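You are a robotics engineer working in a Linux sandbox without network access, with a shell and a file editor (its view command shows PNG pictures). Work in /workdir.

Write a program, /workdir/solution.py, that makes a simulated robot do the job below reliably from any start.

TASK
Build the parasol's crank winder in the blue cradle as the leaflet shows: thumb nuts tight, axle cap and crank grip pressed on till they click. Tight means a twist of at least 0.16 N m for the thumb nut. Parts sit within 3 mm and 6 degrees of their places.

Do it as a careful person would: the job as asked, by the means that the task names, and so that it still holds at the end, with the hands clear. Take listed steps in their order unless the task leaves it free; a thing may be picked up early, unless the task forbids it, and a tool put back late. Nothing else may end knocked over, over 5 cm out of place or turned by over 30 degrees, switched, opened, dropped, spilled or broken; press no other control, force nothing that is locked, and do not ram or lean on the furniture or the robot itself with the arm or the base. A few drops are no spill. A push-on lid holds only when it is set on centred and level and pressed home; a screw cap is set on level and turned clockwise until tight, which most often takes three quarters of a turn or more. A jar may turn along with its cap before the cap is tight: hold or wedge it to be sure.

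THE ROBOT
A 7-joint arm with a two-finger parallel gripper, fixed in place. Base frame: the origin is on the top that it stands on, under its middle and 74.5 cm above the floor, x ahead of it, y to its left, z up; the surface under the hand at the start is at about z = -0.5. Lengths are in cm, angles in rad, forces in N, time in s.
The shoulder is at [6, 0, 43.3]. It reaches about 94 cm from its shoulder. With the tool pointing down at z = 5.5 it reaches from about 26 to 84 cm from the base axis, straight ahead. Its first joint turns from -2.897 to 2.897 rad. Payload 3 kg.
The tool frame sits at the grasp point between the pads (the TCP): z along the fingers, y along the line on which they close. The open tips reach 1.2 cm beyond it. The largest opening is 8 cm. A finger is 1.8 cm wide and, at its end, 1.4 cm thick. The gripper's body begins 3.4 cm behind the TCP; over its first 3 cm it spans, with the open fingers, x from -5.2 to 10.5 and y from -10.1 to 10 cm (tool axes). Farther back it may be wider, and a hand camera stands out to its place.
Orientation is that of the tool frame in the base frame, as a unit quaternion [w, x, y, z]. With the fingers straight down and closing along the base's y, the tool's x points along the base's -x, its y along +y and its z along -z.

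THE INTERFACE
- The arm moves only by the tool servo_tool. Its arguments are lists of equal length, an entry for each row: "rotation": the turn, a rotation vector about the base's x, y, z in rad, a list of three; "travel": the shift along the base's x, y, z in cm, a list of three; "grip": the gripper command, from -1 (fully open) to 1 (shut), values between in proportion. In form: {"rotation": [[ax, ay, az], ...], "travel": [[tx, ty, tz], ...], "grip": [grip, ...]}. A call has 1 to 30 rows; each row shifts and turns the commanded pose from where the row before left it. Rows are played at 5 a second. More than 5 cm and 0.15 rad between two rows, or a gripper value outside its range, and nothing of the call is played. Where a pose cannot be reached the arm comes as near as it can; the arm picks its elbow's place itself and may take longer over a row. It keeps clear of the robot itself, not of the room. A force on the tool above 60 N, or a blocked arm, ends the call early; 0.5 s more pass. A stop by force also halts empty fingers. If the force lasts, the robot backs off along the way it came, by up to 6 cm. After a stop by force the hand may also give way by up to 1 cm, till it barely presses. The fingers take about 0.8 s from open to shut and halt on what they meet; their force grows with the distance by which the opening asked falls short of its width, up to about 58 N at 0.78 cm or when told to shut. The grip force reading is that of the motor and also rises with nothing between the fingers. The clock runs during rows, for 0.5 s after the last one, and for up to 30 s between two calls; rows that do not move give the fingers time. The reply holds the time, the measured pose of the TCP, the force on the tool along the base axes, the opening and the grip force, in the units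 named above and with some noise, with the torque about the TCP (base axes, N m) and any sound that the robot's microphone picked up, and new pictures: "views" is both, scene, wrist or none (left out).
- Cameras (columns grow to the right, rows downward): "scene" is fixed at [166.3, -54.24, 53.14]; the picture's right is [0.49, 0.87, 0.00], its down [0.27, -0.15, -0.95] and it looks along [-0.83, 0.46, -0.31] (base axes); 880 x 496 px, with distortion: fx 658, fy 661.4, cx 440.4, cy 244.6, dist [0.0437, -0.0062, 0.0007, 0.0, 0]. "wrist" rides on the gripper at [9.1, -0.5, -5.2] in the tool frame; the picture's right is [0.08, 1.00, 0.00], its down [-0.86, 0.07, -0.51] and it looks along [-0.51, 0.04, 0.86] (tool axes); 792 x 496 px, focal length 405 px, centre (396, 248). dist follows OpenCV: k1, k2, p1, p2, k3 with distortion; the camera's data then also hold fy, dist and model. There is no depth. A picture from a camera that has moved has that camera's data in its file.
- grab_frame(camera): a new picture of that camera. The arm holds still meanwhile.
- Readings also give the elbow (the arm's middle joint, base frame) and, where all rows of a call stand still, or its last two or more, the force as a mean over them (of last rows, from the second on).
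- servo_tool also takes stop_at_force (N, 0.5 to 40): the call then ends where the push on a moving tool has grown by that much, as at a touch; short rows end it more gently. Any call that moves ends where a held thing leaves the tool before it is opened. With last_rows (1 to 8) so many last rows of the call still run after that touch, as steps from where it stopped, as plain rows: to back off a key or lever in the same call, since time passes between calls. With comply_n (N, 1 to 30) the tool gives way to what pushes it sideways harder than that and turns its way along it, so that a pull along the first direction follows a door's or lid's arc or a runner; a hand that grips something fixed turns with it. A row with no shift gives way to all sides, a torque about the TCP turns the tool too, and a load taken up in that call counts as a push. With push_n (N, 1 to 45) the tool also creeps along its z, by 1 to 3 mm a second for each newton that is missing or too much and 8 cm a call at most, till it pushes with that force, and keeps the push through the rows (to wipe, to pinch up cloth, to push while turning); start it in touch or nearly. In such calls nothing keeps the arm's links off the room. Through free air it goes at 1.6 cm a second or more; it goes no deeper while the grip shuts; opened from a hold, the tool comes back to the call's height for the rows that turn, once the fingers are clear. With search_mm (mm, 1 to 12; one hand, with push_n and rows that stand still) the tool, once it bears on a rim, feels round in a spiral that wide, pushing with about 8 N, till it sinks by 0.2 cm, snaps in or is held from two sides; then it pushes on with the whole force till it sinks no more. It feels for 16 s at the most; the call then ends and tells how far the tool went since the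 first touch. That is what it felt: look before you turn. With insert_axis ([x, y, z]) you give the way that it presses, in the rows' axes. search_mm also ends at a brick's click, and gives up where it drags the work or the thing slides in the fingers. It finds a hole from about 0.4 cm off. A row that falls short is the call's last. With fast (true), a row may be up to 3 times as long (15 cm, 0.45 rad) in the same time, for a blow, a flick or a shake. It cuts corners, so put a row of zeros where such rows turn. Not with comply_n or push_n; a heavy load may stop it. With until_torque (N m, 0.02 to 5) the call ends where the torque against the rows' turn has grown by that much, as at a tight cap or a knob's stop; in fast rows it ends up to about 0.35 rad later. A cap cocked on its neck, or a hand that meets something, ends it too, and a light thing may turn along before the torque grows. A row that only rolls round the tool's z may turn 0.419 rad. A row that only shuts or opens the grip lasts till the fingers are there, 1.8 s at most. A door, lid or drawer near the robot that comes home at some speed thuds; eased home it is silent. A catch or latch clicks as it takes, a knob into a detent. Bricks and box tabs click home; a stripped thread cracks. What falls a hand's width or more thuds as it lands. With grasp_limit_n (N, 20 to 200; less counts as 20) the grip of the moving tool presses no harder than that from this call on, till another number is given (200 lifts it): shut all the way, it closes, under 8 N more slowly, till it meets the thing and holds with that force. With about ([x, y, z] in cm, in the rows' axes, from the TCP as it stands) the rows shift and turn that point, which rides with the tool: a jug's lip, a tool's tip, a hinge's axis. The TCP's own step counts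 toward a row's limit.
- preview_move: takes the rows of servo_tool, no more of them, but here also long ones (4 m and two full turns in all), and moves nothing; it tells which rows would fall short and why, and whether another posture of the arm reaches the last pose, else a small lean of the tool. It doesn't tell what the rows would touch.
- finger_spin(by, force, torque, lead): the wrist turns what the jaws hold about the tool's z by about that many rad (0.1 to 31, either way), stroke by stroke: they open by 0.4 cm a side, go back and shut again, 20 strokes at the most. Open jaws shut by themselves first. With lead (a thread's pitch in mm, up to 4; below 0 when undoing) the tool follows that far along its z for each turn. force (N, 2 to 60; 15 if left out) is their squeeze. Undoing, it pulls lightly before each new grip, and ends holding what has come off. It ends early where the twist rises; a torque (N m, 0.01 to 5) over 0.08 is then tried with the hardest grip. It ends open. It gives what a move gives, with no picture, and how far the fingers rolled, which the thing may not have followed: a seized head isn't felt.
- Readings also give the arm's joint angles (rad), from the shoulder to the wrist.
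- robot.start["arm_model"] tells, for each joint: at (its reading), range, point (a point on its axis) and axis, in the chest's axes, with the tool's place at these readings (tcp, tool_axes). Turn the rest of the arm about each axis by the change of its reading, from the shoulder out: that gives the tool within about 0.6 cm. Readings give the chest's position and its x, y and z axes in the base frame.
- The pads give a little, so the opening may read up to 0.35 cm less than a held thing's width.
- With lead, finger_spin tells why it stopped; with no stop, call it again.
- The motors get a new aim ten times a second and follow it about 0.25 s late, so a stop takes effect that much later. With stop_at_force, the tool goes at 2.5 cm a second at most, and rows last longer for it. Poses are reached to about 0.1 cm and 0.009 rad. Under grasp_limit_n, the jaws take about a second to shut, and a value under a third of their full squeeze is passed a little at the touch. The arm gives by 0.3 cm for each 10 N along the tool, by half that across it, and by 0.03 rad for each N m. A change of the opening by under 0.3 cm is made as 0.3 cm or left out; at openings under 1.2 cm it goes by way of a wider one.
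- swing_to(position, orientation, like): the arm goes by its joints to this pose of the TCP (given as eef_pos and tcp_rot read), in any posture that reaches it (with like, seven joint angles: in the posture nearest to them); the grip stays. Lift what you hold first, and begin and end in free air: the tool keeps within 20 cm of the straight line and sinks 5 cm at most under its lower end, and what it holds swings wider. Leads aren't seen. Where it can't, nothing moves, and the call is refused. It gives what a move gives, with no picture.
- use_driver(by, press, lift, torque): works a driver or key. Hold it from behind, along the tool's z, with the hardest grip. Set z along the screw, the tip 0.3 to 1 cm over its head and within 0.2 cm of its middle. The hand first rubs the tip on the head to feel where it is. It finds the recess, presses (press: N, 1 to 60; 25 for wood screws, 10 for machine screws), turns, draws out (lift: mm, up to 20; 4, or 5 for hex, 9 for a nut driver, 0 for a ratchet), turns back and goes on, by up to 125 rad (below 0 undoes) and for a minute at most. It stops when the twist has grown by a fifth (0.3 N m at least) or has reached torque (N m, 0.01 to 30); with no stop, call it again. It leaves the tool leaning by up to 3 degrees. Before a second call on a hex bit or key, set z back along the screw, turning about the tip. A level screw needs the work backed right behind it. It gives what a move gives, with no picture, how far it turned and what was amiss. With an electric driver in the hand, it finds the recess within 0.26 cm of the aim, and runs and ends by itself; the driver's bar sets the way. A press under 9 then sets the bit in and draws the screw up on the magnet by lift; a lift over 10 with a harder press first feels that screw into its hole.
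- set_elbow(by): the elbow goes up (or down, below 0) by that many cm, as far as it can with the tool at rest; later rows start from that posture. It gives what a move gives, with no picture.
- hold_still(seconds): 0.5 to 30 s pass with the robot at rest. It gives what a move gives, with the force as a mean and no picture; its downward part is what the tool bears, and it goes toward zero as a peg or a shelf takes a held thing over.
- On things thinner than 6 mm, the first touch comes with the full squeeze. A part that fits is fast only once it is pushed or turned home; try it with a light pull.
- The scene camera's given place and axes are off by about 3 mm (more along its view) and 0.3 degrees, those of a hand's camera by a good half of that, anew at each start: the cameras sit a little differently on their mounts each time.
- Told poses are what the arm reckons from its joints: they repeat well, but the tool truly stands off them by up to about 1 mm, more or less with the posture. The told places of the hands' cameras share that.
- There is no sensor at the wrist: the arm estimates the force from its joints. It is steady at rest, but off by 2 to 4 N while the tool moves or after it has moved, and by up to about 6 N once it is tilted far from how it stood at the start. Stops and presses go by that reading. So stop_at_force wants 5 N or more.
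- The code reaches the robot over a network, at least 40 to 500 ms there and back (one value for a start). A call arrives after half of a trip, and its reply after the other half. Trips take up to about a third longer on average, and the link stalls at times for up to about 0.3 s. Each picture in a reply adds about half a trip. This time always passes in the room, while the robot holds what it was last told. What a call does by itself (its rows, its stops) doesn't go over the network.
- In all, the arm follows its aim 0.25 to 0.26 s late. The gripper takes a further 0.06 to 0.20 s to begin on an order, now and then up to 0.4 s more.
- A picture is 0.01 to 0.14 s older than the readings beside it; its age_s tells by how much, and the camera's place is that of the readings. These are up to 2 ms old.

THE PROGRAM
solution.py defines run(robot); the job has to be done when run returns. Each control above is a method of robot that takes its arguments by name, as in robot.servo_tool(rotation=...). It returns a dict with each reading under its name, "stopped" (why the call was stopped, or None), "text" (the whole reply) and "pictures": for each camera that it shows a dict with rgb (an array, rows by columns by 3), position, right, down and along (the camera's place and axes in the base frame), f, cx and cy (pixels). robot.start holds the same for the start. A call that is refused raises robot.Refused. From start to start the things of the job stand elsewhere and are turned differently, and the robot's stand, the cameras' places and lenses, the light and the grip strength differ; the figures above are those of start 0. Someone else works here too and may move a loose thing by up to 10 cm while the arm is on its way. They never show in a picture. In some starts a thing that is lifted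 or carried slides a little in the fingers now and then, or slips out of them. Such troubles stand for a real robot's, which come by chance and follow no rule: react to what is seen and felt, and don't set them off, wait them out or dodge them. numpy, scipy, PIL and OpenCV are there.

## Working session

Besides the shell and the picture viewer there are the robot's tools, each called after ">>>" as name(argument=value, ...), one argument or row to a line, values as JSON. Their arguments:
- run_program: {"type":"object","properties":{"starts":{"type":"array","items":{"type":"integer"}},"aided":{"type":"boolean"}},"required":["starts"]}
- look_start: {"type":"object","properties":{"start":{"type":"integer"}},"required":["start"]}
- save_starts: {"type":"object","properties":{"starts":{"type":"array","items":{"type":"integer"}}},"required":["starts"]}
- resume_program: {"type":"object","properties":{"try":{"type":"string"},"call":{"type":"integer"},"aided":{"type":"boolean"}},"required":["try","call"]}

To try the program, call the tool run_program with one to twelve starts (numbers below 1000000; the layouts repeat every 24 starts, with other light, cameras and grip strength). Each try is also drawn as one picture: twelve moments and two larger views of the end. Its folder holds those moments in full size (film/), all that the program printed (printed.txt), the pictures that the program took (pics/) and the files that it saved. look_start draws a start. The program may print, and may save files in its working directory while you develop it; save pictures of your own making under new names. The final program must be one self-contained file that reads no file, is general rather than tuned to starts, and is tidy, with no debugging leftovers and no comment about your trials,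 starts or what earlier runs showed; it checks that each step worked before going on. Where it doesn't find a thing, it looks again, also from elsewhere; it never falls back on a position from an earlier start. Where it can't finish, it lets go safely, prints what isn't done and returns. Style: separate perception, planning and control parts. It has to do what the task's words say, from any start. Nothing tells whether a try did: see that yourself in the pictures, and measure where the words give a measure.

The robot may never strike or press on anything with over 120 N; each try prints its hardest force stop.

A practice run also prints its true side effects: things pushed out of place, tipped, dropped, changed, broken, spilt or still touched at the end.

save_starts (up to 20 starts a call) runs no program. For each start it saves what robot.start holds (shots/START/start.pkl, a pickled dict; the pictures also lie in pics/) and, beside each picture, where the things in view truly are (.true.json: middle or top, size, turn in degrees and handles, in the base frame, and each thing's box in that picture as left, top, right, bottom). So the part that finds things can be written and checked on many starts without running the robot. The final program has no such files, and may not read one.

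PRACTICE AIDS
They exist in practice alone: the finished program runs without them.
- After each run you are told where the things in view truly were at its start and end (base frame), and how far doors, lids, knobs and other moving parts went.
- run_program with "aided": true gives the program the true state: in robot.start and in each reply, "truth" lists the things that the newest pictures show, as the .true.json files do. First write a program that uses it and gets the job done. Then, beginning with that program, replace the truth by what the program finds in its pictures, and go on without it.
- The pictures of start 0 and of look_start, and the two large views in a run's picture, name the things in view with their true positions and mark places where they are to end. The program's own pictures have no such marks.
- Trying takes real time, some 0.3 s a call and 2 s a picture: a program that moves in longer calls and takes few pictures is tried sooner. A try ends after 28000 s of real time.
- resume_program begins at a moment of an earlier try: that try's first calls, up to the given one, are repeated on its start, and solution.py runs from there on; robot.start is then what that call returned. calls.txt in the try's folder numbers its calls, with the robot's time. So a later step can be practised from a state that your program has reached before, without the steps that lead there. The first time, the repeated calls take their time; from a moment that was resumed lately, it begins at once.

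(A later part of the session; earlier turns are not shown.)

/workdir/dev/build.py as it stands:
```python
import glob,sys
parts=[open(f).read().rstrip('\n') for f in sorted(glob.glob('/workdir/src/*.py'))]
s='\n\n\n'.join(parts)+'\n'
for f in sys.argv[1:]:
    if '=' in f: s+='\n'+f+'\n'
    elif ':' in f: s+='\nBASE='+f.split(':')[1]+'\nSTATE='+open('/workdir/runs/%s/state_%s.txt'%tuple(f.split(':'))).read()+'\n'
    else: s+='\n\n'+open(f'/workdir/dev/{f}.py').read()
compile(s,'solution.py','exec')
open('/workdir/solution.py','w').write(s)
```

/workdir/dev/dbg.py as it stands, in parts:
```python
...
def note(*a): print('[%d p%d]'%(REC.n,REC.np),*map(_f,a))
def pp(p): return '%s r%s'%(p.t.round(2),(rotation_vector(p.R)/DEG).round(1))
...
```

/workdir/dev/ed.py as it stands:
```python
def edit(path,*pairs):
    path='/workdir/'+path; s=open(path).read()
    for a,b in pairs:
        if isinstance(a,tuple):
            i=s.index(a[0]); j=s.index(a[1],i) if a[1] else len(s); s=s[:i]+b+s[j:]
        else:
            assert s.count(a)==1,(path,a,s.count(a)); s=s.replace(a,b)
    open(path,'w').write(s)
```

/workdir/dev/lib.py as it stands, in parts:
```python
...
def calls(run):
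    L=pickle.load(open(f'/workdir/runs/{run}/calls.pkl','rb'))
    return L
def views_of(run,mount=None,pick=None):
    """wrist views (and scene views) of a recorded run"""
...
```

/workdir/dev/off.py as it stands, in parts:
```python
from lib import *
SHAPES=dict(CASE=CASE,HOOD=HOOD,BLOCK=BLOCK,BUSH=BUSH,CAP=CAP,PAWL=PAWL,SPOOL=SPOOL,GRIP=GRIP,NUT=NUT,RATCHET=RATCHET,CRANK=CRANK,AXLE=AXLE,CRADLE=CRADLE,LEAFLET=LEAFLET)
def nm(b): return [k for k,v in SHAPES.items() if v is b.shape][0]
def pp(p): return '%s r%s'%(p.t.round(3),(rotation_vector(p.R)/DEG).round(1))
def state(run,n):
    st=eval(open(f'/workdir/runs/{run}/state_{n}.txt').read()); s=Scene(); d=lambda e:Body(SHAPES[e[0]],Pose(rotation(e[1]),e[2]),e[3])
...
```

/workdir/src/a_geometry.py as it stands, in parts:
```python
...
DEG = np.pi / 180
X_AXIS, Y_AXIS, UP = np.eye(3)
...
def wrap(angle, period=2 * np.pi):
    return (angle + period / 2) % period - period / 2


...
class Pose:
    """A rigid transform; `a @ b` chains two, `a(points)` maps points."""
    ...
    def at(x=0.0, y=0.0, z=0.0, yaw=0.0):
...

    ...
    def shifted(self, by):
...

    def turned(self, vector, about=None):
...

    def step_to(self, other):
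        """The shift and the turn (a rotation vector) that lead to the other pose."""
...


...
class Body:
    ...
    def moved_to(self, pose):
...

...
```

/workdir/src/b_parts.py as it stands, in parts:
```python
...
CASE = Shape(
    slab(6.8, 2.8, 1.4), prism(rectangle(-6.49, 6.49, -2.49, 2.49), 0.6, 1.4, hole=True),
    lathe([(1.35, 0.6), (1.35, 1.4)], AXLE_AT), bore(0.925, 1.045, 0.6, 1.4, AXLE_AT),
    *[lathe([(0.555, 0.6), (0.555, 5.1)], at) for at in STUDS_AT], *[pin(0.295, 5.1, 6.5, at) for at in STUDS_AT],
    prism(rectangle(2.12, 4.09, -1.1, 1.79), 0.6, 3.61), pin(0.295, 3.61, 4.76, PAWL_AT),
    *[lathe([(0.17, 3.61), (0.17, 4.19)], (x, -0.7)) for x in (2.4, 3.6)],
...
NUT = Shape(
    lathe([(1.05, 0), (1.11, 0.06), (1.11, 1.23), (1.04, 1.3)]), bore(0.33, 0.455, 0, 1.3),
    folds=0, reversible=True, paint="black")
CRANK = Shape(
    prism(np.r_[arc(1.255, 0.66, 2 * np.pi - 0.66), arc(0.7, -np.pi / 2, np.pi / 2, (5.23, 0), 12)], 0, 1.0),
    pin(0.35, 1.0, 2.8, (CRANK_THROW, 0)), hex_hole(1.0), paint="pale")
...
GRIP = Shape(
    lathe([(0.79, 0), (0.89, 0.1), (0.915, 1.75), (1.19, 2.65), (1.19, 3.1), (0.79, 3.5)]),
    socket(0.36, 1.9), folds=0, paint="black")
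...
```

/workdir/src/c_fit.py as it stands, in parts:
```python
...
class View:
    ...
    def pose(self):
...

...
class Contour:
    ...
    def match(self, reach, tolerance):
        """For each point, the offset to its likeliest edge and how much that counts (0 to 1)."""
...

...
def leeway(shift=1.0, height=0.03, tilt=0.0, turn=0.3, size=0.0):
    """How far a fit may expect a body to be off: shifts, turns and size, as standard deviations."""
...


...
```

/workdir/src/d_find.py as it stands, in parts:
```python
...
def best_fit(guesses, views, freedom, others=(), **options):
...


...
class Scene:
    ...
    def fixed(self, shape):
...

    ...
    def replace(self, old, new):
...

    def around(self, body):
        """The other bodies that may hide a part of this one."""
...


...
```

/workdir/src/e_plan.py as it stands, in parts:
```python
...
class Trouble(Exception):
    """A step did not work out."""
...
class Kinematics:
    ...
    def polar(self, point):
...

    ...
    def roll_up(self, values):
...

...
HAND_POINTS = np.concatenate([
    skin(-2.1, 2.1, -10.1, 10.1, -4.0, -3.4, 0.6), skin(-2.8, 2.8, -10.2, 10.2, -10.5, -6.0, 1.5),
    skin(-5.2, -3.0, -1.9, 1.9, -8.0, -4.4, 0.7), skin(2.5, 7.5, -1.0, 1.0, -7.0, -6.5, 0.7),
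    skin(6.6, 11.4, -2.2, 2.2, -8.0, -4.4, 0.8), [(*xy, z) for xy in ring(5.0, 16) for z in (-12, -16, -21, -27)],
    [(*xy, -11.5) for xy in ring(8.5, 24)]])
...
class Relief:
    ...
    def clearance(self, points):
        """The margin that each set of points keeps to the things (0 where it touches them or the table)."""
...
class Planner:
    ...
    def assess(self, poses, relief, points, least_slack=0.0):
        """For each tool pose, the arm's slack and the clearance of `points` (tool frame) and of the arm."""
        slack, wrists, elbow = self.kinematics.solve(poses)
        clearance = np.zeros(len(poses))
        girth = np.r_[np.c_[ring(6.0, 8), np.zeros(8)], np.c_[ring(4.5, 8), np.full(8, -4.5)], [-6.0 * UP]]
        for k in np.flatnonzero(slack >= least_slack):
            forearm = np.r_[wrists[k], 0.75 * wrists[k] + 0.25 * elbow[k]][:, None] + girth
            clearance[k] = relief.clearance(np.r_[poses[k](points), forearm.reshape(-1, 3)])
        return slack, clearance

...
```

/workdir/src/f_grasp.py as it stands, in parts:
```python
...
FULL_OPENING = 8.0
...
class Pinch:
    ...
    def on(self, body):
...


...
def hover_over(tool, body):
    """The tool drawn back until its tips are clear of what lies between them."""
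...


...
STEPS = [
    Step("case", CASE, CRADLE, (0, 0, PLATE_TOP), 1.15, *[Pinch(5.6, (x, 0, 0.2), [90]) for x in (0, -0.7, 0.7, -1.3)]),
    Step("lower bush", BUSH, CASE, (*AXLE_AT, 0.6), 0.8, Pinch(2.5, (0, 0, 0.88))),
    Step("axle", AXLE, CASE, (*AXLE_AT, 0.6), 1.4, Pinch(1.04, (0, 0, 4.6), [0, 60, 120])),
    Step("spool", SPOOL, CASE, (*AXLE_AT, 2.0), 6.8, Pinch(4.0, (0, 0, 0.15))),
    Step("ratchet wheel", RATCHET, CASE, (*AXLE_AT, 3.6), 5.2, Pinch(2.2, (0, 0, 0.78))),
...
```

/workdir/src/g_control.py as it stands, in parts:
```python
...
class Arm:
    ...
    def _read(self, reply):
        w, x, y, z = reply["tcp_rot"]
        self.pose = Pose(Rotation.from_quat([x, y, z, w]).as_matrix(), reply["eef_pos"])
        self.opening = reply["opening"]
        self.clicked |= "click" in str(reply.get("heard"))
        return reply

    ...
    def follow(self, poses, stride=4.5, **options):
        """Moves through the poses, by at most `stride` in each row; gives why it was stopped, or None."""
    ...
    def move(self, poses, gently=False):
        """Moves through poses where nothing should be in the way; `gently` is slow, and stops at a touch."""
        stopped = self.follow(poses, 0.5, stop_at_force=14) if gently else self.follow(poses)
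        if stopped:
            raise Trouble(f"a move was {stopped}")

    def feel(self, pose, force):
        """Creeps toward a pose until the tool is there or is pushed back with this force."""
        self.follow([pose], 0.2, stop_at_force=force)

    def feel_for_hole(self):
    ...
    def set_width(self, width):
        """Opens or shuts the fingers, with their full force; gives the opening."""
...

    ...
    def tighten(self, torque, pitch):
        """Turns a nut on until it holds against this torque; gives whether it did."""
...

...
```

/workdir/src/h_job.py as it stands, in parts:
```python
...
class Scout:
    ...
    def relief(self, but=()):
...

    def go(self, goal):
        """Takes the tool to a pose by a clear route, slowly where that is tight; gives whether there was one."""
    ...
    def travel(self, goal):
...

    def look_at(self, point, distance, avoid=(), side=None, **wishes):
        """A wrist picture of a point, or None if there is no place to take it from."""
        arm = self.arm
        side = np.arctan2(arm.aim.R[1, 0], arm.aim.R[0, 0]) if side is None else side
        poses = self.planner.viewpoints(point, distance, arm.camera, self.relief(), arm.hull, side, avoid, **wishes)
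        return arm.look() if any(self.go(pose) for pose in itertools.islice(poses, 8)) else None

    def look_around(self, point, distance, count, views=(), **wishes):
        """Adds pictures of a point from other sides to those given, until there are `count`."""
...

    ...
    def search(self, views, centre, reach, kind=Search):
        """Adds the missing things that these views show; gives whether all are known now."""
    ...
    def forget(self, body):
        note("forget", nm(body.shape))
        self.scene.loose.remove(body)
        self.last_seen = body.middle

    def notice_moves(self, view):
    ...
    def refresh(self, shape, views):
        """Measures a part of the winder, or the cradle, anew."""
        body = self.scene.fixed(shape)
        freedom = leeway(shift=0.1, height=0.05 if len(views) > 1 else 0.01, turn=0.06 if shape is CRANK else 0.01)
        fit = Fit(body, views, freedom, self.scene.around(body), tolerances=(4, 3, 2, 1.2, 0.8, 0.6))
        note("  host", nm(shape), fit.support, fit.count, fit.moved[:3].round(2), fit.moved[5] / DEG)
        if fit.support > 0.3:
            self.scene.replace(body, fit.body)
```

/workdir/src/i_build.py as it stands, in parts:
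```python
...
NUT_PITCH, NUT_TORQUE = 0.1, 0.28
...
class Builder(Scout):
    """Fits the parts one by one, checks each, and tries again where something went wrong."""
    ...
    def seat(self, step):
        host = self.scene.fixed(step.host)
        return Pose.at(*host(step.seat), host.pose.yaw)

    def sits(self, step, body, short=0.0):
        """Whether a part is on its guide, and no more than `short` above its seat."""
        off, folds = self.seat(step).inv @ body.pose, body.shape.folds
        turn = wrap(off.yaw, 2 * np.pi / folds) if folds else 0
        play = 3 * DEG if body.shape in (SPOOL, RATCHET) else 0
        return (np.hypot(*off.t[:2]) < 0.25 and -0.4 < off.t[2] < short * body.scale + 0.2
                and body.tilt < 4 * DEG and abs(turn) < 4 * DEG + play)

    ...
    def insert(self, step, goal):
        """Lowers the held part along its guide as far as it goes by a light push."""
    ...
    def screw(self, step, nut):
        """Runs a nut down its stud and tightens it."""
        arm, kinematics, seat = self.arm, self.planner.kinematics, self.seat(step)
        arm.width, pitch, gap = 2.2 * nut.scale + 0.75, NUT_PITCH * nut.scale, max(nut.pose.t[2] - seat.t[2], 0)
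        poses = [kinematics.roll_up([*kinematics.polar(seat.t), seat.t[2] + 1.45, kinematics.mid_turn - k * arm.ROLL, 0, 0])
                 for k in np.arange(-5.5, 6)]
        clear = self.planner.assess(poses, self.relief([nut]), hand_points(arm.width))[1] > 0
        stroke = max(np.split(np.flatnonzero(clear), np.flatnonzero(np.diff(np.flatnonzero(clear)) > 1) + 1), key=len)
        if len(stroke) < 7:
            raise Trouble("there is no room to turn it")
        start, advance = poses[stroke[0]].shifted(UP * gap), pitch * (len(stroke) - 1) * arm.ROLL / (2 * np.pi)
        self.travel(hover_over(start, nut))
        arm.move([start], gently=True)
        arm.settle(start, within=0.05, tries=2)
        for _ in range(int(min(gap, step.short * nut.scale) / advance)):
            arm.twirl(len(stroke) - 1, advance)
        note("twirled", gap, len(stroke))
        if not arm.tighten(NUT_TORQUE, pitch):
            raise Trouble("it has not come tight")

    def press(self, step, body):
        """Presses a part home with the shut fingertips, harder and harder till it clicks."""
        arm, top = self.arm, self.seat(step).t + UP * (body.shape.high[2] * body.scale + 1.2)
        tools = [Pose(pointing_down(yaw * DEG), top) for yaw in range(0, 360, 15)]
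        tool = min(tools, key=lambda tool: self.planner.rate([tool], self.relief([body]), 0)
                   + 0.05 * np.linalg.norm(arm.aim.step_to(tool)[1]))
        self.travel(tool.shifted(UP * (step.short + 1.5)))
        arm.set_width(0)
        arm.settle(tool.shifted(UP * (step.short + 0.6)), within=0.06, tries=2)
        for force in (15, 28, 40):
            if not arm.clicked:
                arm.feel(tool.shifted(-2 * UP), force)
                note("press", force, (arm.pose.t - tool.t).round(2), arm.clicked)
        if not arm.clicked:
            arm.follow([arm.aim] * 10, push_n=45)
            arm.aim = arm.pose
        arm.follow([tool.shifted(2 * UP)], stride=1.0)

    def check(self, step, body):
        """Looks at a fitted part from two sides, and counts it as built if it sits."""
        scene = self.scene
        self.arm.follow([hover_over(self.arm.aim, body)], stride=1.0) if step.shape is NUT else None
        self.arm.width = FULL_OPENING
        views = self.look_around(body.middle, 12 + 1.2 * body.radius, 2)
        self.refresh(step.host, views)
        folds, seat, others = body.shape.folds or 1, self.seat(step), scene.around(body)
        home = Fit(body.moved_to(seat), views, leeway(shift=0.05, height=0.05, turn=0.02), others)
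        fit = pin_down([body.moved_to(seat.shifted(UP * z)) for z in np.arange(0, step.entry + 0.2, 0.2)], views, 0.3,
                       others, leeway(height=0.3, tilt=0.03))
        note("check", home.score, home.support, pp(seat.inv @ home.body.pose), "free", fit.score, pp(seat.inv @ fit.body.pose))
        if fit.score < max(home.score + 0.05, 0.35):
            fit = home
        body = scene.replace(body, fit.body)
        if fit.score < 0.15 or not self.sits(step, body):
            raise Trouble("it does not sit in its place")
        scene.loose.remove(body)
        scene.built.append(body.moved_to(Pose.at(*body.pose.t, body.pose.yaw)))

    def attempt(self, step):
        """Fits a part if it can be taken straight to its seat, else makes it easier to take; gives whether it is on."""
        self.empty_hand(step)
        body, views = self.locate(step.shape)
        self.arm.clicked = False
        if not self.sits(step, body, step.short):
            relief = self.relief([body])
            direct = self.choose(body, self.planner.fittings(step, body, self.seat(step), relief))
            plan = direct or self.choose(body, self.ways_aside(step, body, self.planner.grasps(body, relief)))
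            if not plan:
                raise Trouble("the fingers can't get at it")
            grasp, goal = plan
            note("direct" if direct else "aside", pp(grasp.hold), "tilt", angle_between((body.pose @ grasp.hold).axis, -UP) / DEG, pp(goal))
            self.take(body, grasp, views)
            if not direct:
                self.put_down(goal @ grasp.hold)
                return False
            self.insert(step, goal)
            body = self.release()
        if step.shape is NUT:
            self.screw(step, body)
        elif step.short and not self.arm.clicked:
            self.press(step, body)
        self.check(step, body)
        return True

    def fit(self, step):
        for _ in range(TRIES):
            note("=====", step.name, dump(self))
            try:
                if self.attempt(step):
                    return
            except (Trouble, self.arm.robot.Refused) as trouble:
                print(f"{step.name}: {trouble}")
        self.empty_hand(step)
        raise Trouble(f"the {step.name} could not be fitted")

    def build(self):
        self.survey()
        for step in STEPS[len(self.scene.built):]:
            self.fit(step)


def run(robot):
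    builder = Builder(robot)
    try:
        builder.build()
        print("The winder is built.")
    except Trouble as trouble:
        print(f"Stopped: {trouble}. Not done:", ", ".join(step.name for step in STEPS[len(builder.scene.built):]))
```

View /workdir/view/a.png

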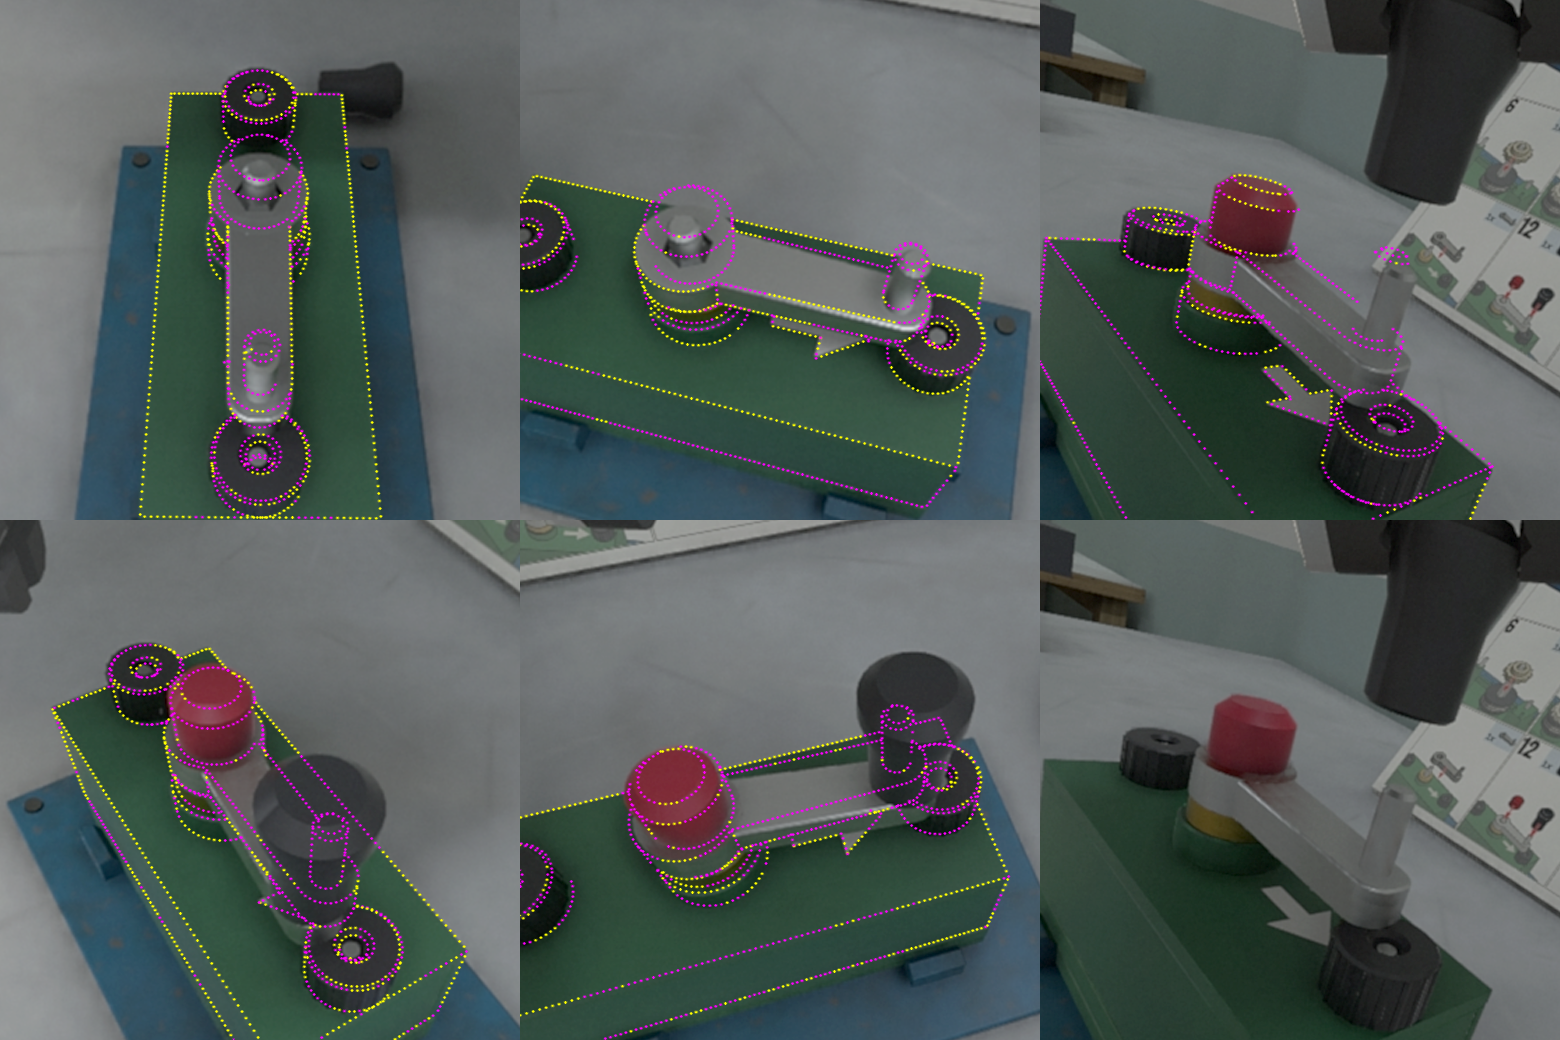

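```bash
cd /workdir && cat > dev/dev_aim.py <<'E'
from off import *
run=sys.argv[1]
L=calls(run)
P=lambda r:Pose(Rotation.from_quat([*r['tcp_rot'][1:],r['tcp_rot'][0]]).as_matrix(),r['eef_pos'])
aim=P(L[0][2]); n=0; D=[]
for name,kw,r in L[1:]:
    if 'eef_pos' not in r: continue
    n+=1
    if name=='servo_tool' and not r['stopped'] and 'push_n' not in kw:
        for t,w in zip(kw['travel'],kw['rotation']): aim=aim.shifted(t).turned(w)
        s,w=aim.step_to(P(r)); D.append((n,np.linalg.norm(s),np.linalg.norm(w)/DEG,*s))
    else: aim=P(r)
D=np.array(D); print(np.percentile(D[:,1],[50,90,97]),np.percentile(D[:,2],[50,90,97]))
print(D[(D[:,1]>0.22)|(D[:,2]>1)].round(2))
E
cd dev && python3 dev_aim.py 025_start0; python3 - <<'E'
import sys; sys.path.insert(0,'/workdir/dev')
from off import *
W,_=views_of('025_start0',pick=[94,108,110])
for v in W: print(v.n,[(t['name'],t['centre'],t['yaw'],t['tilt']) for t in v.truth if any(k in t['name'] for k in ('crank','cap','hex'))])
E
```

```text
[0.126 0.332 0.751] [0.355 0.588 0.673]
[[ 22.     0.22   0.14   0.08  -0.13   0.16]
 [ 28.     0.24   0.35   0.16  -0.11   0.14]
 [ 29.     0.25   0.42   0.12  -0.12   0.18]
 [ 69.     0.67   0.37   0.06   0.06   0.66]
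 [ 70.     0.67   0.31   0.03   0.06   0.67]
 [111.     0.23   0.14   0.01  -0.15   0.17]
 [112.     0.22   0.28   0.05  -0.18   0.12]
 [113.     0.23   0.25   0.06  -0.21   0.08]
 [115.     0.26   0.41   0.06  -0.24   0.07]
 [116.     0.26   0.54   0.03  -0.25   0.06]
 [117.     0.25   0.54   0.02  -0.23   0.1 ]
 [118.     0.26   0.54   0.02  -0.23   0.12]
 [119.     0.23   0.54   0.04  -0.18   0.13]
 [121.     0.27   0.31   0.08  -0.23   0.11]
 [122.     0.29   0.37   0.07  -0.25   0.14]
 [123.     0.24   0.55  -0.05  -0.22   0.07]
 [125.     0.25   0.52   0.03  -0.23   0.09]
 [126.     0.59   0.52   0.17  -0.17   0.54]
 [127.     0.77   0.52   0.17  -0.17   0.73]
 [128.     0.76   0.52   0.17  -0.17   0.72]
 [129.     0.3    0.52   0.05  -0.2    0.22]
 [130.     0.28   0.21   0.01  -0.18   0.22]
 [131.     0.32   0.61  -0.04  -0.23   0.22]
 [132.     0.27   0.48  -0.02  -0.18   0.21]
 [133.     0.33   0.27   0.15  -0.21   0.2 ]
 [134.     0.32   0.47   0.23  -0.13   0.19]
 [136.     0.23   0.42   0.09  -0.06   0.21]
 [137.     0.23   0.36   0.07  -0.05   0.21]
 [138.     0.27   0.36   0.09  -0.06   0.25]
 [139.     0.28   0.36   0.09  -0.06   0.26]
 [140.     0.28   0.36   0.08  -0.07   0.26]
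 [141.     0.28   0.25   0.06  -0.1    0.25]
 [142.     0.24   0.2    0.06  -0.1    0.21]
 [143.     0.25   0.29   0.05  -0.1    0.22]
 [144.     0.27   0.36   0.05  -0.1    0.24]
 [145.     0.29   0.55   0.04  -0.12   0.26]
 [146.     0.22   0.47   0.07  -0.12   0.18]
 [154.     0.26   0.52  -0.24   0.09   0.05]
 [157.     0.22   0.29  -0.21  -0.02   0.08]
 [158.     0.25   0.62  -0.25   0.01  -0.02]
 [161.     0.23   0.62  -0.23   0.05   0.02]
 [162.     0.24   0.53  -0.23   0.02   0.06]
 [165.     0.32   0.36  -0.31   0.    -0.1 ]
 [166.     0.29   0.36  -0.27   0.06  -0.1 ]
 [167.     0.3    0.33  -0.26   0.04  -0.15]
 [168.     0.34   0.33  -0.31   0.01  -0.12]
 [169.     0.33   0.6   -0.31   0.04  -0.1 ]
 [170.     0.24   0.11  -0.21   0.02  -0.13]
 [171.     0.24   0.6   -0.23  -0.03  -0.06]
 [172.     0.36   0.51  -0.33  -0.11  -0.05]
 [173.     0.34   0.62  -0.32  -0.1   -0.07]
 [174.     0.41   0.29  -0.31  -0.25  -0.11]
 [175.     0.38   0.46  -0.32  -0.21  -0.05]
 [176.     0.47   0.6   -0.34  -0.29  -0.12]
 [177.     0.42   0.74  -0.34  -0.25  -0.02]
 [178.     0.43   0.74  -0.36  -0.23  -0.05]
 [179.     0.42   0.67  -0.36  -0.21  -0.04]
 [180.     0.43   0.67  -0.35  -0.24  -0.05]
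 [181.     0.44   0.25  -0.38  -0.2   -0.09]
 [182.     0.41   0.52  -0.33  -0.24  -0.04]
 [183.     0.43   0.56  -0.37  -0.22   0.01]
 [184.     0.4    0.56  -0.32  -0.21  -0.1 ]
 [185.     0.42   0.51  -0.29  -0.3   -0.06]
 [186.     0.46   0.51  -0.4   -0.23  -0.07]
 [267.     0.52   0.21   0.03   0.02   0.52]
 [268.     0.54   0.19  -0.01   0.03   0.54]
 [273.     0.23   0.29  -0.02  -0.23   0.05]
 [274.     0.36   0.37  -0.01  -0.36   0.01]
 [275.     0.3    0.42   0.    -0.3   -0.01]
 [276.     0.25   0.67  -0.01  -0.25   0.01]
 [277.     0.31   0.38  -0.02  -0.31   0.01]
 [278.     0.29   0.39  -0.01  -0.29   0.02]
 [279.     0.3    0.39  -0.01  -0.3    0.02]
 [280.     0.35   0.39  -0.03  -0.35   0.03]
 [281.     0.3    0.12  -0.03  -0.3    0.01]
 [282.     0.29   0.17  -0.06  -0.28   0.04]
 [328.     1.81   0.23  -0.22  -0.14  -1.79]
 [329.     1.69   0.38  -0.25  -0.06  -1.67]
 [330.     1.73   0.51  -0.23  -0.11  -1.71]
 [331.     1.74   0.43  -0.27  -0.15  -1.71]
 [332.     1.7    0.36  -0.23  -0.1   -1.68]
 [333.     1.71   0.39  -0.21  -0.02  -1.7 ]
 [357.     0.12   1.    -0.09   0.04  -0.08]
 [362.     2.01   0.53  -0.33  -0.17  -1.98]
 [363.     1.87   0.4   -0.31  -0.18  -1.83]
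 [364.     1.85   0.67  -0.3   -0.16  -1.81]]
94 [('hex axle', [56.9, 12.2, 5.0], -63.0, 2), ('crank arm', [59.3, 12.1, 8.5], -3.0, 3), ('red axle cap', [56.1, 0.4, 0.2], -128.0, 0), ('crank grip', [45.6, 17.3, 0.6], -98.0, 83)]
108 [('hex axle', [57.0, 12.2, 5.0], -63.0, 1), ('crank arm', [59.4, 12.2, 8.6], -1.0, 2), ('red axle cap', [56.9, 12.2, 9.1], -117.0, 1), ('crank grip', [61.9, 12.0, 13.1], -55.0, 1)]
110 [('hex axle', [56.9, 12.2, 5.0], -66.0, 1), ('crank arm', [59.3, 11.9, 8.6], -7.0, 2), ('red axle cap', [56.9, 12.2, 9.1], -120.0, 1), ('crank grip', [62.1, 11.5, 9.8], -59.0, 2)]
```

```bash
cd /workdir && cat > /tmp/e.py <<'E'
import sys; sys.path.insert(0,'/workdir/dev')
from ed import edit
edit('src/g_control.py',
 ('''self.clicked |= "click" in str(reply.get("heard"))''','''self.clicked |= any(sound in str(reply.get("heard")) for sound in ("snap", "click"))'''),
 ('''        if stopped:
            raise Trouble(f"a move was {stopped}")
''','''        if stopped or np.linalg.norm(self.aim.t - self.pose.t) > 0.7:
            self.aim = self.pose
            raise Trouble(f"a move ended early ({stopped or 'out of reach'})")
'''),
 ('''        """Creeps toward a pose until the tool is there or is pushed back with this force."""
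        self.follow([pose], 0.2, stop_at_force=force)
''','''        """Creeps toward a pose until the tool is there or is pushed back with this force, then eases off."""
        self.follow([pose], 0.2, stop_at_force=force)
        if np.linalg.norm(self.aim.t - self.pose.t) > 0.3:
            self.follow([self.pose])
'''),
)
edit('src/e_plan.py',
 ('''            forearm = np.r_[wrists[k], 0.75 * wrists[k] + 0.25 * elbow[k]][:, None] + girth
            clearance[k] = relief.clearance(np.r_[poses[k](points), forearm.reshape(-1, 3)])
''','''            forearm = (np.r_[wrists[k], 0.75 * wrists[k] + 0.25 * elbow[k]][:, None] + girth).reshape(-1, 3)
            if np.r_[poses[k](HAND_POINTS), forearm][:, 2].min() > relief.table + 0.4:
                clearance[k] = relief.clearance(np.r_[poses[k](points), forearm])
'''))
edit('src/h_job.py',
 (('''        freedom = leeway(shift=0.1, height=0.05 if len(views)''','''        note("  host"'''),
 '''        play = dict(turn=0.06, tilt=0.02) if shape is CRANK else dict(turn=0.005)
        freedom = leeway(shift=0.04 * len(views), height=0.02 * len(views), **play)
        guesses = [body.moved_to(body.pose.turned(UP * turn * DEG)) for turn in (range(-12, 13, 3) if shape is CRANK else [0])]
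        fit = best_fit(guesses, views, freedom, self.scene.around(body), tolerances=(4, 3, 2, 1.2, 0.8, 0.6))
'''),
 ('''fit.moved[:3].round(2), fit.moved[5] / DEG)''','''pp(body.pose.inv @ fit.body.pose))'''),
 ('''        if fit.support > 0.3:
            self.scene.replace''','''        if fit.support > 0.35:
            self.scene.replace'''),
 ('''    def look_at(self''','''    def withdraw(self):
        """Lifts the hand well clear of everything."""
        kinematics = self.planner.kinematics
        bearing = kinematics.polar(self.arm.aim.t)[0]
        any(self.go(kinematics.roll_up([bearing, radius, self.scene.table + 32, np.pi, 0, 0])) for radius in (40, 32, 50))

    def look_at(self'''),
)
edit('src/i_build.py',
 ('''        host = self.scene.fixed(step.host)
        return Pose.at(*host(step.seat), host.pose.yaw)
''','''        """Where the step's part is to stand: straight below the top of its guide."""
        host = self.scene.fixed(step.host)
        return Pose.at(*host(step.seat + step.entry * UP), host.pose.yaw).shifted(-step.entry * host.scale * UP)
'''),
 ('body.tilt < 4 * DEG and','body.tilt < 5.5 * DEG and'),
 ('''        scene.loose.remove(body)
        arm.held = body''','''        scene.loose.remove(body)
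        arm.clicked = False
        arm.held = body'''),
 ('''        if not arm.tighten(NUT_TORQUE, pitch):
            raise''','''        tight = arm.tighten(NUT_TORQUE, pitch)
        arm.follow([hover_over(arm.aim, nut)], stride=1.0)
        if not tight:
            raise'''),
 ('''        if not arm.clicked:
            arm.follow([arm.aim] * 10, push_n=45)
            arm.aim = arm.pose
''',''),
 ('''        self.arm.follow([hover_over(self.arm.aim, body)], stride=1.0) if step.shape is NUT else None
''',''),
 ('''        folds, seat, others = body.shape.folds or 1, self.seat(step), scene.around(body)''','''        seat, others = self.seat(step), scene.around(body)'''),
 ('''        scene.built.append(body.moved_to(Pose.at(*body.pose.t, body.pose.yaw)))
''','''        scene.built.append(body if body.shape is CRANK else body.moved_to(Pose.at(*body.pose.t, body.pose.yaw)))

    def straighten_crank(self):
        """Turns the crank back along the case by its grip, if pressing that on has swung it."""
        arm, scene = self.arm, self.scene
        for _ in range(3):
            crank, grip = scene.fixed(CRANK), scene.fixed(GRIP)
            swing = wrap(crank.pose.yaw - scene.fixed(CASE).pose.yaw)
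            note("swing", swing / DEG)
            grasps = self.planner.grasps(grip, self.relief([grip]), STEPS[-1].pinches[0].on(grip))
            if abs(swing) < 2.5 * DEG or not grasps:
                return
            tool, arm.width = grip.pose @ grasps[0].hold, grasps[0].opening
            self.travel(hover_over(tool, grip))
            arm.move([tool], gently=True)
            arm.set_width(0)
            arm.follow([tool.turned(-swing * UP, about=crank.pose.t)], stride=0.2)
            arm.set_width(FULL_OPENING)
            arm.follow([hover_over(arm.aim, grip)], stride=1.0)
            scene.replace(grip, grip.moved_to(grip.pose.turned(-swing * UP, about=crank.pose.t)))
            self.refresh(CRANK, self.look_around(crank.middle, 16, 2))
'''),
 ('''        self.arm.clicked = False
        if not self.sits''','''        if not self.sits'''),
 ('''    def fit(self, step):
''','''    def fit(self, step):
        self.arm.clicked = False
'''),
 (('''            self.fit(step)
''',None),'''            self.fit(step)
        self.straighten_crank()


def run(robot):
    builder = Builder(robot)
    try:
        builder.build()
        print("The winder is built.")
    except (Trouble, robot.Refused) as trouble:
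        print(f"Stopped: {trouble}. Not fitted:", [step.name for step in STEPS[len(builder.scene.built):]])
    try:
        builder.withdraw()
    except (Trouble, robot.Refused) as trouble:
        print(f"The hand could not be drawn back: {trouble}")
'''),
)
E
python3 /tmp/e.py && python3 dev/build.py dbg rec && cat > dev/brief <<'E'
#!/usr/bin/env python3
# condensed log: only unusual lines
import sys,re,glob,os
def num(s): return [float(x) for x in re.findall(r'-?\d+\.?\d*',s)]
for a in sys.argv[1:]:
  for d in sorted(glob.glob('/workdir/runs/%03d*'%int(a))):
    print('##',os.path.basename(d)); step=''; shown=True; prev=''
    for l in open(d+'/log.txt'):
        l=l.rstrip(); m=re.match(r'\[\d+ p\d+\] +(\S+) (.*)',l); show=True
        if m:
            k,r=m.groups(); v=num(r)
            if k=='=====':
                name=r.split(' STATE')[0]; step=l; shown=False; prev=name; continue
            if k=='search': show=bool(step) or (('None' in r) or (len(v)>0 and v[0]<0.48))
            elif k=='cradle': show=v[0]<0.6
            elif k=='measure': show=v[1]<0.5 or max(map(abs,v[2:5]))>0.25
            elif k=='direct': show=False
            elif k=='aside': l=l[:l.index('aside')+5]+' tilt %.0f'%v[6]
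            elif k=='closed': show=not -0.36<v[0]-v[1]<0.1 or max(map(abs,v[2:5]))>0.15
            elif k=='down': show=abs(v[2])>0.2
            elif k=='held': show=v[0]<0.5 or max(map(abs,v[2:5]))>0.2 or max(map(abs,v[5:7]))>2
            elif k=='host': show=v[0]<0.4 or max(map(abs,v[2:5]))>0.16 or max(map(abs,v[5:8]))>2
            elif k=='lowered': show=False; low=l
            elif k=='searched': l=low+' | '+l
            elif k=='twirled': show=v[1]<12 or abs(v[0]-0.6)>0.15
            elif k=='check': show=v[1]<0.42 or max(map(abs,v[9:12]))>0.16
            elif k=='press': show='False' in r
            elif k=='swing': show=abs(v[0])>2
        if show:
            if not shown: l=step.split('=====')[1].replace('STATE','S')+': '+l; shown=True
            print(re.sub(r'(?<![0-9])0\.','.',re.sub(r' +',' ',l).replace('[ ','[').replace(' ]',']'))[:190])
    for l in open(d+'/calls_log.txt'):
        m=re.search(r'heard: (\w+)',l)
        if m: print('  call',l.split()[0],m.group(0),end=';')
    print()
E
chmod +x dev/brief; dev/brief 25
```

```text
## 025_start0
 case S 56: [21 p22] aside tilt 28
 lower bush S 111: [67 p33] lowered [.02 .05 .72] drop .00 False | [68 p33] searched [-.06 -.13 .35]
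[69 p33] pushed [. -.07 .16] False
 second thumb nut S 365: [207 p73] aside tilt 28
 upper bush S 433: [265 p84] lowered [.07 -.01 .43] drop .00 False | [266 p84] searched [-.07 -.07 .06]
[267 p84] pushed [-.04 -.05 .02] False
 crank arm S 469: [273 p88] aside tilt 0
 axle cap S 526: [324 p99] press 15 [.03 .01 .03] False
[325 p99] press 28 [.08 .03 .03] False
[326 p99] press 40 [.07 .06 .03] False
 crank grip S 566: crank grip: a move was stopped in row 5: the force on the tool changed by as much as was asked; the commanded pose now lies on the row's line, as far along as the tool got
 crank grip S 578: [344 p108] host CRANK .31 256 [.31 -.2 -.01] -.84
[358 p108] press 15 [.02 .1 -.25] False
[359 p108] press 28 [.05 .06 -.25] False
[360 p108] press 40 [.07 .1 -.26] False
[364 p110] host CRANK .55 390 [-.24 -.06 -.05] -5.16
The winder is built.
real 968 cpu 97 pics 110
  call 324 heard: snap;  call 348 heard: snap;
```

>>> run_program(
  starts=[11,13,3],
  aided=true,
)

```text
start 11: the program ran to its end; ended at 77 s after 72 calls; force stops 0; side effects: none; picture: runs/026_start11/film.png
truly, at the start (base frame, cm): green winder case middle [41.1, -8.3, 2.6], turned 158.0 degrees; brass bush middle [38.2, -39.0, 0.3], turned 71.0 degrees; hex axle middle [60.5, -38.3, 3.8], turned 42.0 degrees; cord spool middle [29.7, 4.8, 0.4], turned -48.0 degrees; ratchet wheel middle [32.3, -32.3, 0.2], turned -50.0 degrees; red pawl middle [55.2, -28.3, 0.1], turned 19.0 degrees; green hood middle [53.6, -57.4, 1.9], turned 75.0 degrees; brass bush middle [26.0, -13.9, 0.3], turned 43.0 degrees; crank arm middle [43.1, -44.0, 0.9], turned 55.0 degrees; thumb nut middle [67.8, -36.5, 0.2], turned -22.0 degrees; thumb nut middle [37.7, -19.4, 0.2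], turned -145.0 degrees; red axle cap middle [64.7, -23.6, 0.3], turned 57.0 degrees; crank grip middle [40.2, -32.8, 0.6], turned -138.0 degrees; leaflet middle [72.7, -10.8, 13.4], turned -47.0 degrees; wooden axle block middle [60.5, -38.3, 0.8], turned -45.0 degrees
truly, at the end (base frame, cm): green winder case middle [41.1, -8.3, 2.6], turned 158.0 degrees; brass bush middle [38.2, -39.0, 0.3], turned 71.0 degrees; hex axle middle [60.5, -38.3, 3.8], turned 42.0 degrees; cord spool middle [29.7, 4.8, 0.4], turned -48.0 degrees; ratchet wheel middle [32.3, -32.3, 0.2], turned -50.0 degrees; red pawl middle [55.2, -28.3, 0.1], turned 19.0 degrees; green hood middle [53.6, -57.4, 1.9], turned 75.0 degrees; brass bush middle [26.0, -13.9, 0.3], turned 43.0 degrees; crank arm middle [43.1, -44.0, 0.9], turned 55.0 degrees; thumb nut middle [67.8, -36.5, 0.2], turned -22.0 degrees; thumb nut middle [37.7, -19.4, 0.2], turned -145.0 degrees; red axle cap middle [64.7, -23.6, 0.3], turned 57.0 degrees; crank grip middle [40.2, -32.8, 0.6], turned -138.0 degrees
Stopped: a move ended early (out of reach). Not fitted: ['case', 'lower bush', 'axle', 'spool', 'ratchet wheel', 'pawl', 'hood', 'first thumb nut', 'second thumb nut', 'upper bush', 'crank arm', 'axle cap', 'crank grip']
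real 60 cpu 14 pics 17

start 13: the program ran to its end; ended at 1036 s after 690 calls; force stops 0; side effects: none; picture: runs/026_start13/film.png
truly, at the start (base frame, cm): green winder case middle [77.2, 22.0, 3.3], turned 103.0 degrees; brass bush middle [42.4, 36.8, 0.6], turned 34.0 degrees; hex axle middle [58.3, 31.6, 4.7], turned -154.0 degrees; cord spool middle [11.3, 37.6, 0.7], turned -26.0 degrees; ratchet wheel middle [35.6, 8.2, 0.5], turned -167.0 degrees; red pawl middle [44.0, 3.2, 0.4], turned 4.0 degrees; green hood middle [22.6, 28.7, 2.5], turned 104.0 degrees; brass bush middle [54.6, 15.2, 0.6], turned -48.0 degrees; crank arm middle [47.7, 11.8, 0.9], turned 21.0 degrees; thumb nut middle [30.3, 17.1, 0.5], turned 179.0 degrees; thumb nut middle [45.2, 32.3, 0.5], turned 8.0 degrees; red axle cap middle [19.4, 10.8, 0.6], turned 46.0 degrees; crank grip middle [71.4, 42.2, 1.0], turned 138.0 degrees; leaflet middle [37.6, 51.4, 13.7], turned 7.0 degrees; wooden axle block middle [58.3, 31.6, 1.2], turned 47.0 degrees
truly, at the end (base frame, cm): green winder case middle [43.6, 22.0, 4.2], turned 7.0 degrees; brass bush middle [42.4, 36.8, 0.6], turned 34.0 degrees; hex axle middle [58.3, 31.6, 4.7], turned -154.0 degrees; cord spool middle [11.3, 37.6, 0.7], turned -26.0 degrees; ratchet wheel middle [35.6, 8.2, 0.5], turned -167.0 degrees; red pawl middle [44.0, 3.2, 0.4], turned 4.0 degrees; green hood middle [22.6, 28.7, 2.5], turned 104.0 degrees; brass bush middle [64.0, 18.1, 0.6], turned -14.0 degrees; crank arm middle [47.7, 11.8, 0.9], turned 21.0 degrees; thumb nut middle [30.3, 17.1, 0.5], turned 179.0 degrees; thumb nut middle [45.2, 32.3, 0.5], turned 8.0 degrees; red axle cap middle [19.4, 10.8, 0.6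], turned 46.0 degrees; crank grip middle [71.4, 42.2, 1.0], turned 138.0 degrees; wooden axle block middle [58.3, 31.6, 1.2], turned 47.0 degrees
Stopped: the lower bush could not be fitted. Not fitted: ['lower bush', 'axle', 'spool', 'ratchet wheel', 'pawl', 'hood', 'first thumb nut', 'second thumb nut', 'upper bush', 'crank arm', 'axle cap', 'crank grip']
real 935 cpu 92 pics 100

start 3: the program ran to its end; ended at 1326 s after 770 calls; force stops 0; side effects: none; picture: runs/026_start3/film.png
truly, at the start (base frame, cm): green winder case middle [41.9, -18.8, 2.8], turned 141.0 degrees; brass bush middle [51.3, 42.5, 0.2], turned 44.0 degrees; hex axle middle [44.7, 0.4, 4.0], turned 67.0 degrees; cord spool middle [23.9, 13.4, 0.3], turned 167.0 degrees; ratchet wheel middle [62.2, 44.8, 0.2], turned -62.0 degrees; red pawl middle [37.4, 34.9, 0.1], turned 14.0 degrees; green hood middle [74.0, 43.7, 2.0], turned -174.0 degrees; brass bush middle [56.4, 17.3, 0.2], turned 122.0 degrees; crank arm middle [32.8, 30.7, 0.9], turned 36.0 degrees; thumb nut middle [40.6, 45.7, 0.2], turned -96.0 degrees; thumb nut middle [27.7, 22.3, 0.2], turned -150.0 degrees; red axle cap middle [65.2, 34.0, 0.3], turned -76.0 degrees; crank grip middle [49.5, 35.8, 0.6], turned -161.0 degrees; leaflet middle [71.1, 2.9, 13.8], turned -126.0 degrees; wooden axle block middle [44.7, 0.4, 0.8], turned -139.0 degrees
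truly, at the end (base frame, cm): green winder case middle [47.0, 20.5, 3.6], turned -126.0 degrees; brass bush middle [51.3, 42.5, 0.2], turned 44.0 degrees; hex axle middle [44.7, 0.4, 4.0], turned 67.0 degrees; cord spool middle [23.9, 13.4, 0.3], turned 167.0 degrees; ratchet wheel middle [62.2, 44.8, 0.2], turned -62.0 degrees; red pawl middle [37.4, 34.9, 0.1], turned 14.0 degrees; green hood middle [74.0, 43.7, 2.0], turned -174.0 degrees; brass bush middle [40.0, -17.0, 0.2], turned 132.0 degrees; crank arm middle [32.8, 30.7, 0.9], turned 36.0 degrees; thumb nut middle [40.6, 45.7, 0.2], turned -96.0 degrees; thumb nut middle [27.7, 22.3, 0.2], turned -150.0 degrees; red axle cap middle [65.2, 34.0, 0.3], turned -76.0 degrees; crank grip middle [49.5, 35.8, 0.6], turned -161.0 degrees; wooden axle block middle [44.7, 0.4, 0.8], turned -139.0 degrees; leaflet middle [71.1, 2.9, 13.8], turned -126.0 degrees
Stopped: the lower bush could not be fitted. Not fitted: ['lower bush', 'axle', 'spool', 'ratchet wheel', 'pawl', 'hood', 'first thumb nut', 'second thumb nut', 'upper bush', 'crank arm', 'axle cap', 'crank grip']
real 1071 cpu 93 pics 98
```

```bash
cd /workdir && tail -8 runs/026_start11/calls_log.txt | cut -c1-400; dev/lg 026_start13 | sed -n '1,45p'; dev/lg 026_start3 | sed -n '16,42p'
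```

```text
  pic 15 wrist
14 servo_ 61.0 [-33.33, -4.65, 0.0]  -> [23.5, -32.56, 21.58] F [1.4, -1.3, -0.1] Tz -0.13 op 7.99 0.0
  pic 16 wrist
15 servo_ 65.6 [18.22, 42.28, 0.0]  -> [41.67, 9.69, 21.52] F [1.0, -1.5, 0.5] Tz -0.07 op 7.99 0.1
  pic 17 wrist
16 servo_ 72.4 [-14.76, -46.47, 0.0]  -> [26.99, -36.84, 21.57] F [2.0, 0.5, 0.2] Tz -0.2 op 7.99 0.1
17 servo_ 74.2 [-16.18, -6.94, 0.0]  -> [17.14, -41.97, 21.55] F [1.2, -1.0, -0.9] Tz -0.17 op 7.99 0.1 out of reach, approached as far as the arm can: row 6 (row 6: joint 1 at its end (1 is at the shoulder); short by 0.7 cm and 0.017 rad)
18 servo_ 77.2 [-0.88, 3.32, 10.05]  -> [16.26, -38.63, 31.64] F [0.0, -1.4, 0.2] Tz -0.2 op 7.99 0.1
[8 p10] cradle .73 [43.617 22.04 -.125] 1.07 [-.124 -.174 -.082]
[18 p20] search Search HOOD .66 [22.57 28.62 -.09] r[.3 .6 103.7]
[18 p20] search Search CASE .60 [77.12 22.02 -.06] r[.3 .2 103.6]
[18 p20] search Search BLOCK .61 [58.32 31.62 -.12] r[.1 .1 47.4]
[18 p20] search Search BUSH .68 [42.39 36.8 -.07] r[-.1 -. -1.4]
[18 p20] search Search BUSH .70 [54.65 15.24 -.08] r[.1 -. -2.3]
[18 p20] search Search CAP .55 [19.45 10.66 -.07] r[. -. -4.4]
[18 p20] search Search PAWL .59 [44.51 3.87 -.08] r[. -. 4.5]
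[18 p20] search Search SPOOL .70 [11.26 37.48 -.07] r[-.1 -.1 35.7]
[18 p20] search Search GRIP .53 [69.97 43.45 .82] r[-48.1 91.3 -108.8]
[18 p20] search Search NUT .69 [30.17 17.05 -.08] r[-. -. 3.8]
[18 p20] search Search NUT .59 [45.2 32.36 -.04] r[-. .1 -3.7]
[18 p20] search Search RATCHET .65 [35.56 8.18 -.06] r[-.1 .1 13.2]
[18 p20] search Search CRANK .55 [45.84 9.4 1.32] r[-90. -12. 21.5]
[18 p20] search Search AXLE False
[18 p20] ===== case STATE 56
[21 p22] measure .70 .70 moved [.04 -.02 -.08] tilt .10 low -.02
[21 p22] direct [-. . 1.42] r[-. 179.9 -.] tilt .00 [43.62 22.04 .73] r[. . 7.]
[27 p23] closed 6.00 want 6.01 [-.07 .01 .] r[-.4 .2 -.1]
[29 p24] held .56 1381 [.01 -.03 -.05] r[.4 -.2 .]
[29 p24] host CRADLE .68 424 [-. -.04 -.05] r[-. -. .]
[35 p24] lowered [-.01 . .07] drop .00 False
[39 p26] host CRADLE .67 1513 [.01 -.01 .02] r[. . -.1]
[39 p26] check .69 .69 [-.03 -. .01] r[-. -. -.4] free .69 [-.02 -.01 .01] r[-.2 -.1 -.4]
[39 p26] ===== lower bush STATE 91
[41 p28] measure .77 .77 moved [-.03 -.04 -.08] tilt .10 low .00
[41 p28] direct [. -. 2.15] r[-142.8 109.6 .2] tilt .00 [42.96 21.91 1.36] r[. . 51.6]
[46 p29] closed 2.56 want 2.68 [.02 .02 .01] r[-.1 .1 -.2]
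[49 p30] held .70 241 [.04 -.02 -.05] r[-.1 -.3 .2]
[49 p30] host CASE .51 1725 [.06 .03 .02] r[. . -.1]
[52 p30] lowered [-.02 .03 .74] drop .00 False
[53 p30] searched [-.19 -.02 .63]
[54 p30] pushed [-.09 -.01 .54] False
[57 p31] held .70 248 [-.02 .05 -.04] r[-.1 2. .1]
[57 p31] host CASE .46 1654 [-.06 -.06 .01] r[. . .4]
[63 p31] lowered [.02 -.02 .69] drop .00 False
[64 p31] searched [-.05 .09 .5]
[66 p31] pushed [.07 .05 .25] False
lower bush: it does not go on
[66 p31] ===== lower bush STATE 130
[70 p31] down [.04 -.03 .06]
[74 p33] measure .78 .78 moved [. .09 -.03] tilt .01 low .02
[74 p33] direct [. . 2.15] r[127.3 -127.3 .] tilt .00 [42.97 21.88 1.39] r[. . 67.]
[78 p34] closed 2.54 want 2.68 [.04 -.04 .05] r[-.1 .1 .]
lower bush: it slipped out of the fingers
[21 p22] ===== case STATE 63
[25 p24] measure .72 .72 moved [.05 .01 -.06] tilt .09 low .00
[25 p24] direct [.7 . 1.41] r[179.9 -. -.1] tilt .00 [47.01 20.51 .38] r[-. -. -126.2]
[31 p25] closed 5.55 want 5.60 [.02 -.04 -.06] r[-.1 .1 .]
[34 p26] held .53 1276 [-.04 .03 -.03] r[. -.4 .2]
[34 p26] host CRADLE .76 446 [-.04 -.05 -.05] r[-. . .]
[40 p26] lowered [.06 . .06] drop .00 False
[44 p28] host CRADLE .80 1740 [.01 .06 .02] r[-. -. .]
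[44 p28] check .69 .69 [.03 -. .03] r[. . .2] free .70 [.03 -. .03] r[. .1 .2]
[44 p28] ===== lower bush STATE 100
[46 p30] measure .78 .78 moved [-.01 .03 .07] tilt .04 low .10
[46 p30] direct [. -. 2.09] r[-155.9 90. .1] tilt .00 [47.37 20.99 .98] r[-. -. -96.]
[52 p31] closed 2.32 want 2.50 [.01 .05 .07] r[-. -.3 .1]
[54 p32] held .81 270 [.07 . -.07] r[-. .3 -.1]
[54 p32] host CASE .51 1924 [.07 -.03 .04] r[. . -.1]
[59 p32] lowered [.01 .05 .67] drop .00 False
[60 p32] searched [-.1 .06 .47]
[62 p32] pushed [-.02 .07 .38] False
[65 p33] held .80 273 [-.01 .01 -.01] r[-.1 .5 .3]
[65 p33] host CASE .52 1937 [-.03 -.04 -.] r[. . -.3]
[67 p33] lowered [.04 . .7] drop .00 False
[68 p33] searched [-.03 .1 .59]
[70 p33] pushed [.01 .07 .38] False
lower bush: it does not go on
[70 p33] ===== lower bush STATE 138
[75 p33] down [.06 -.06 .13]
[79 p35] measure .77 .77 moved [-.12 .04 -.06] tilt .04 low .07
```

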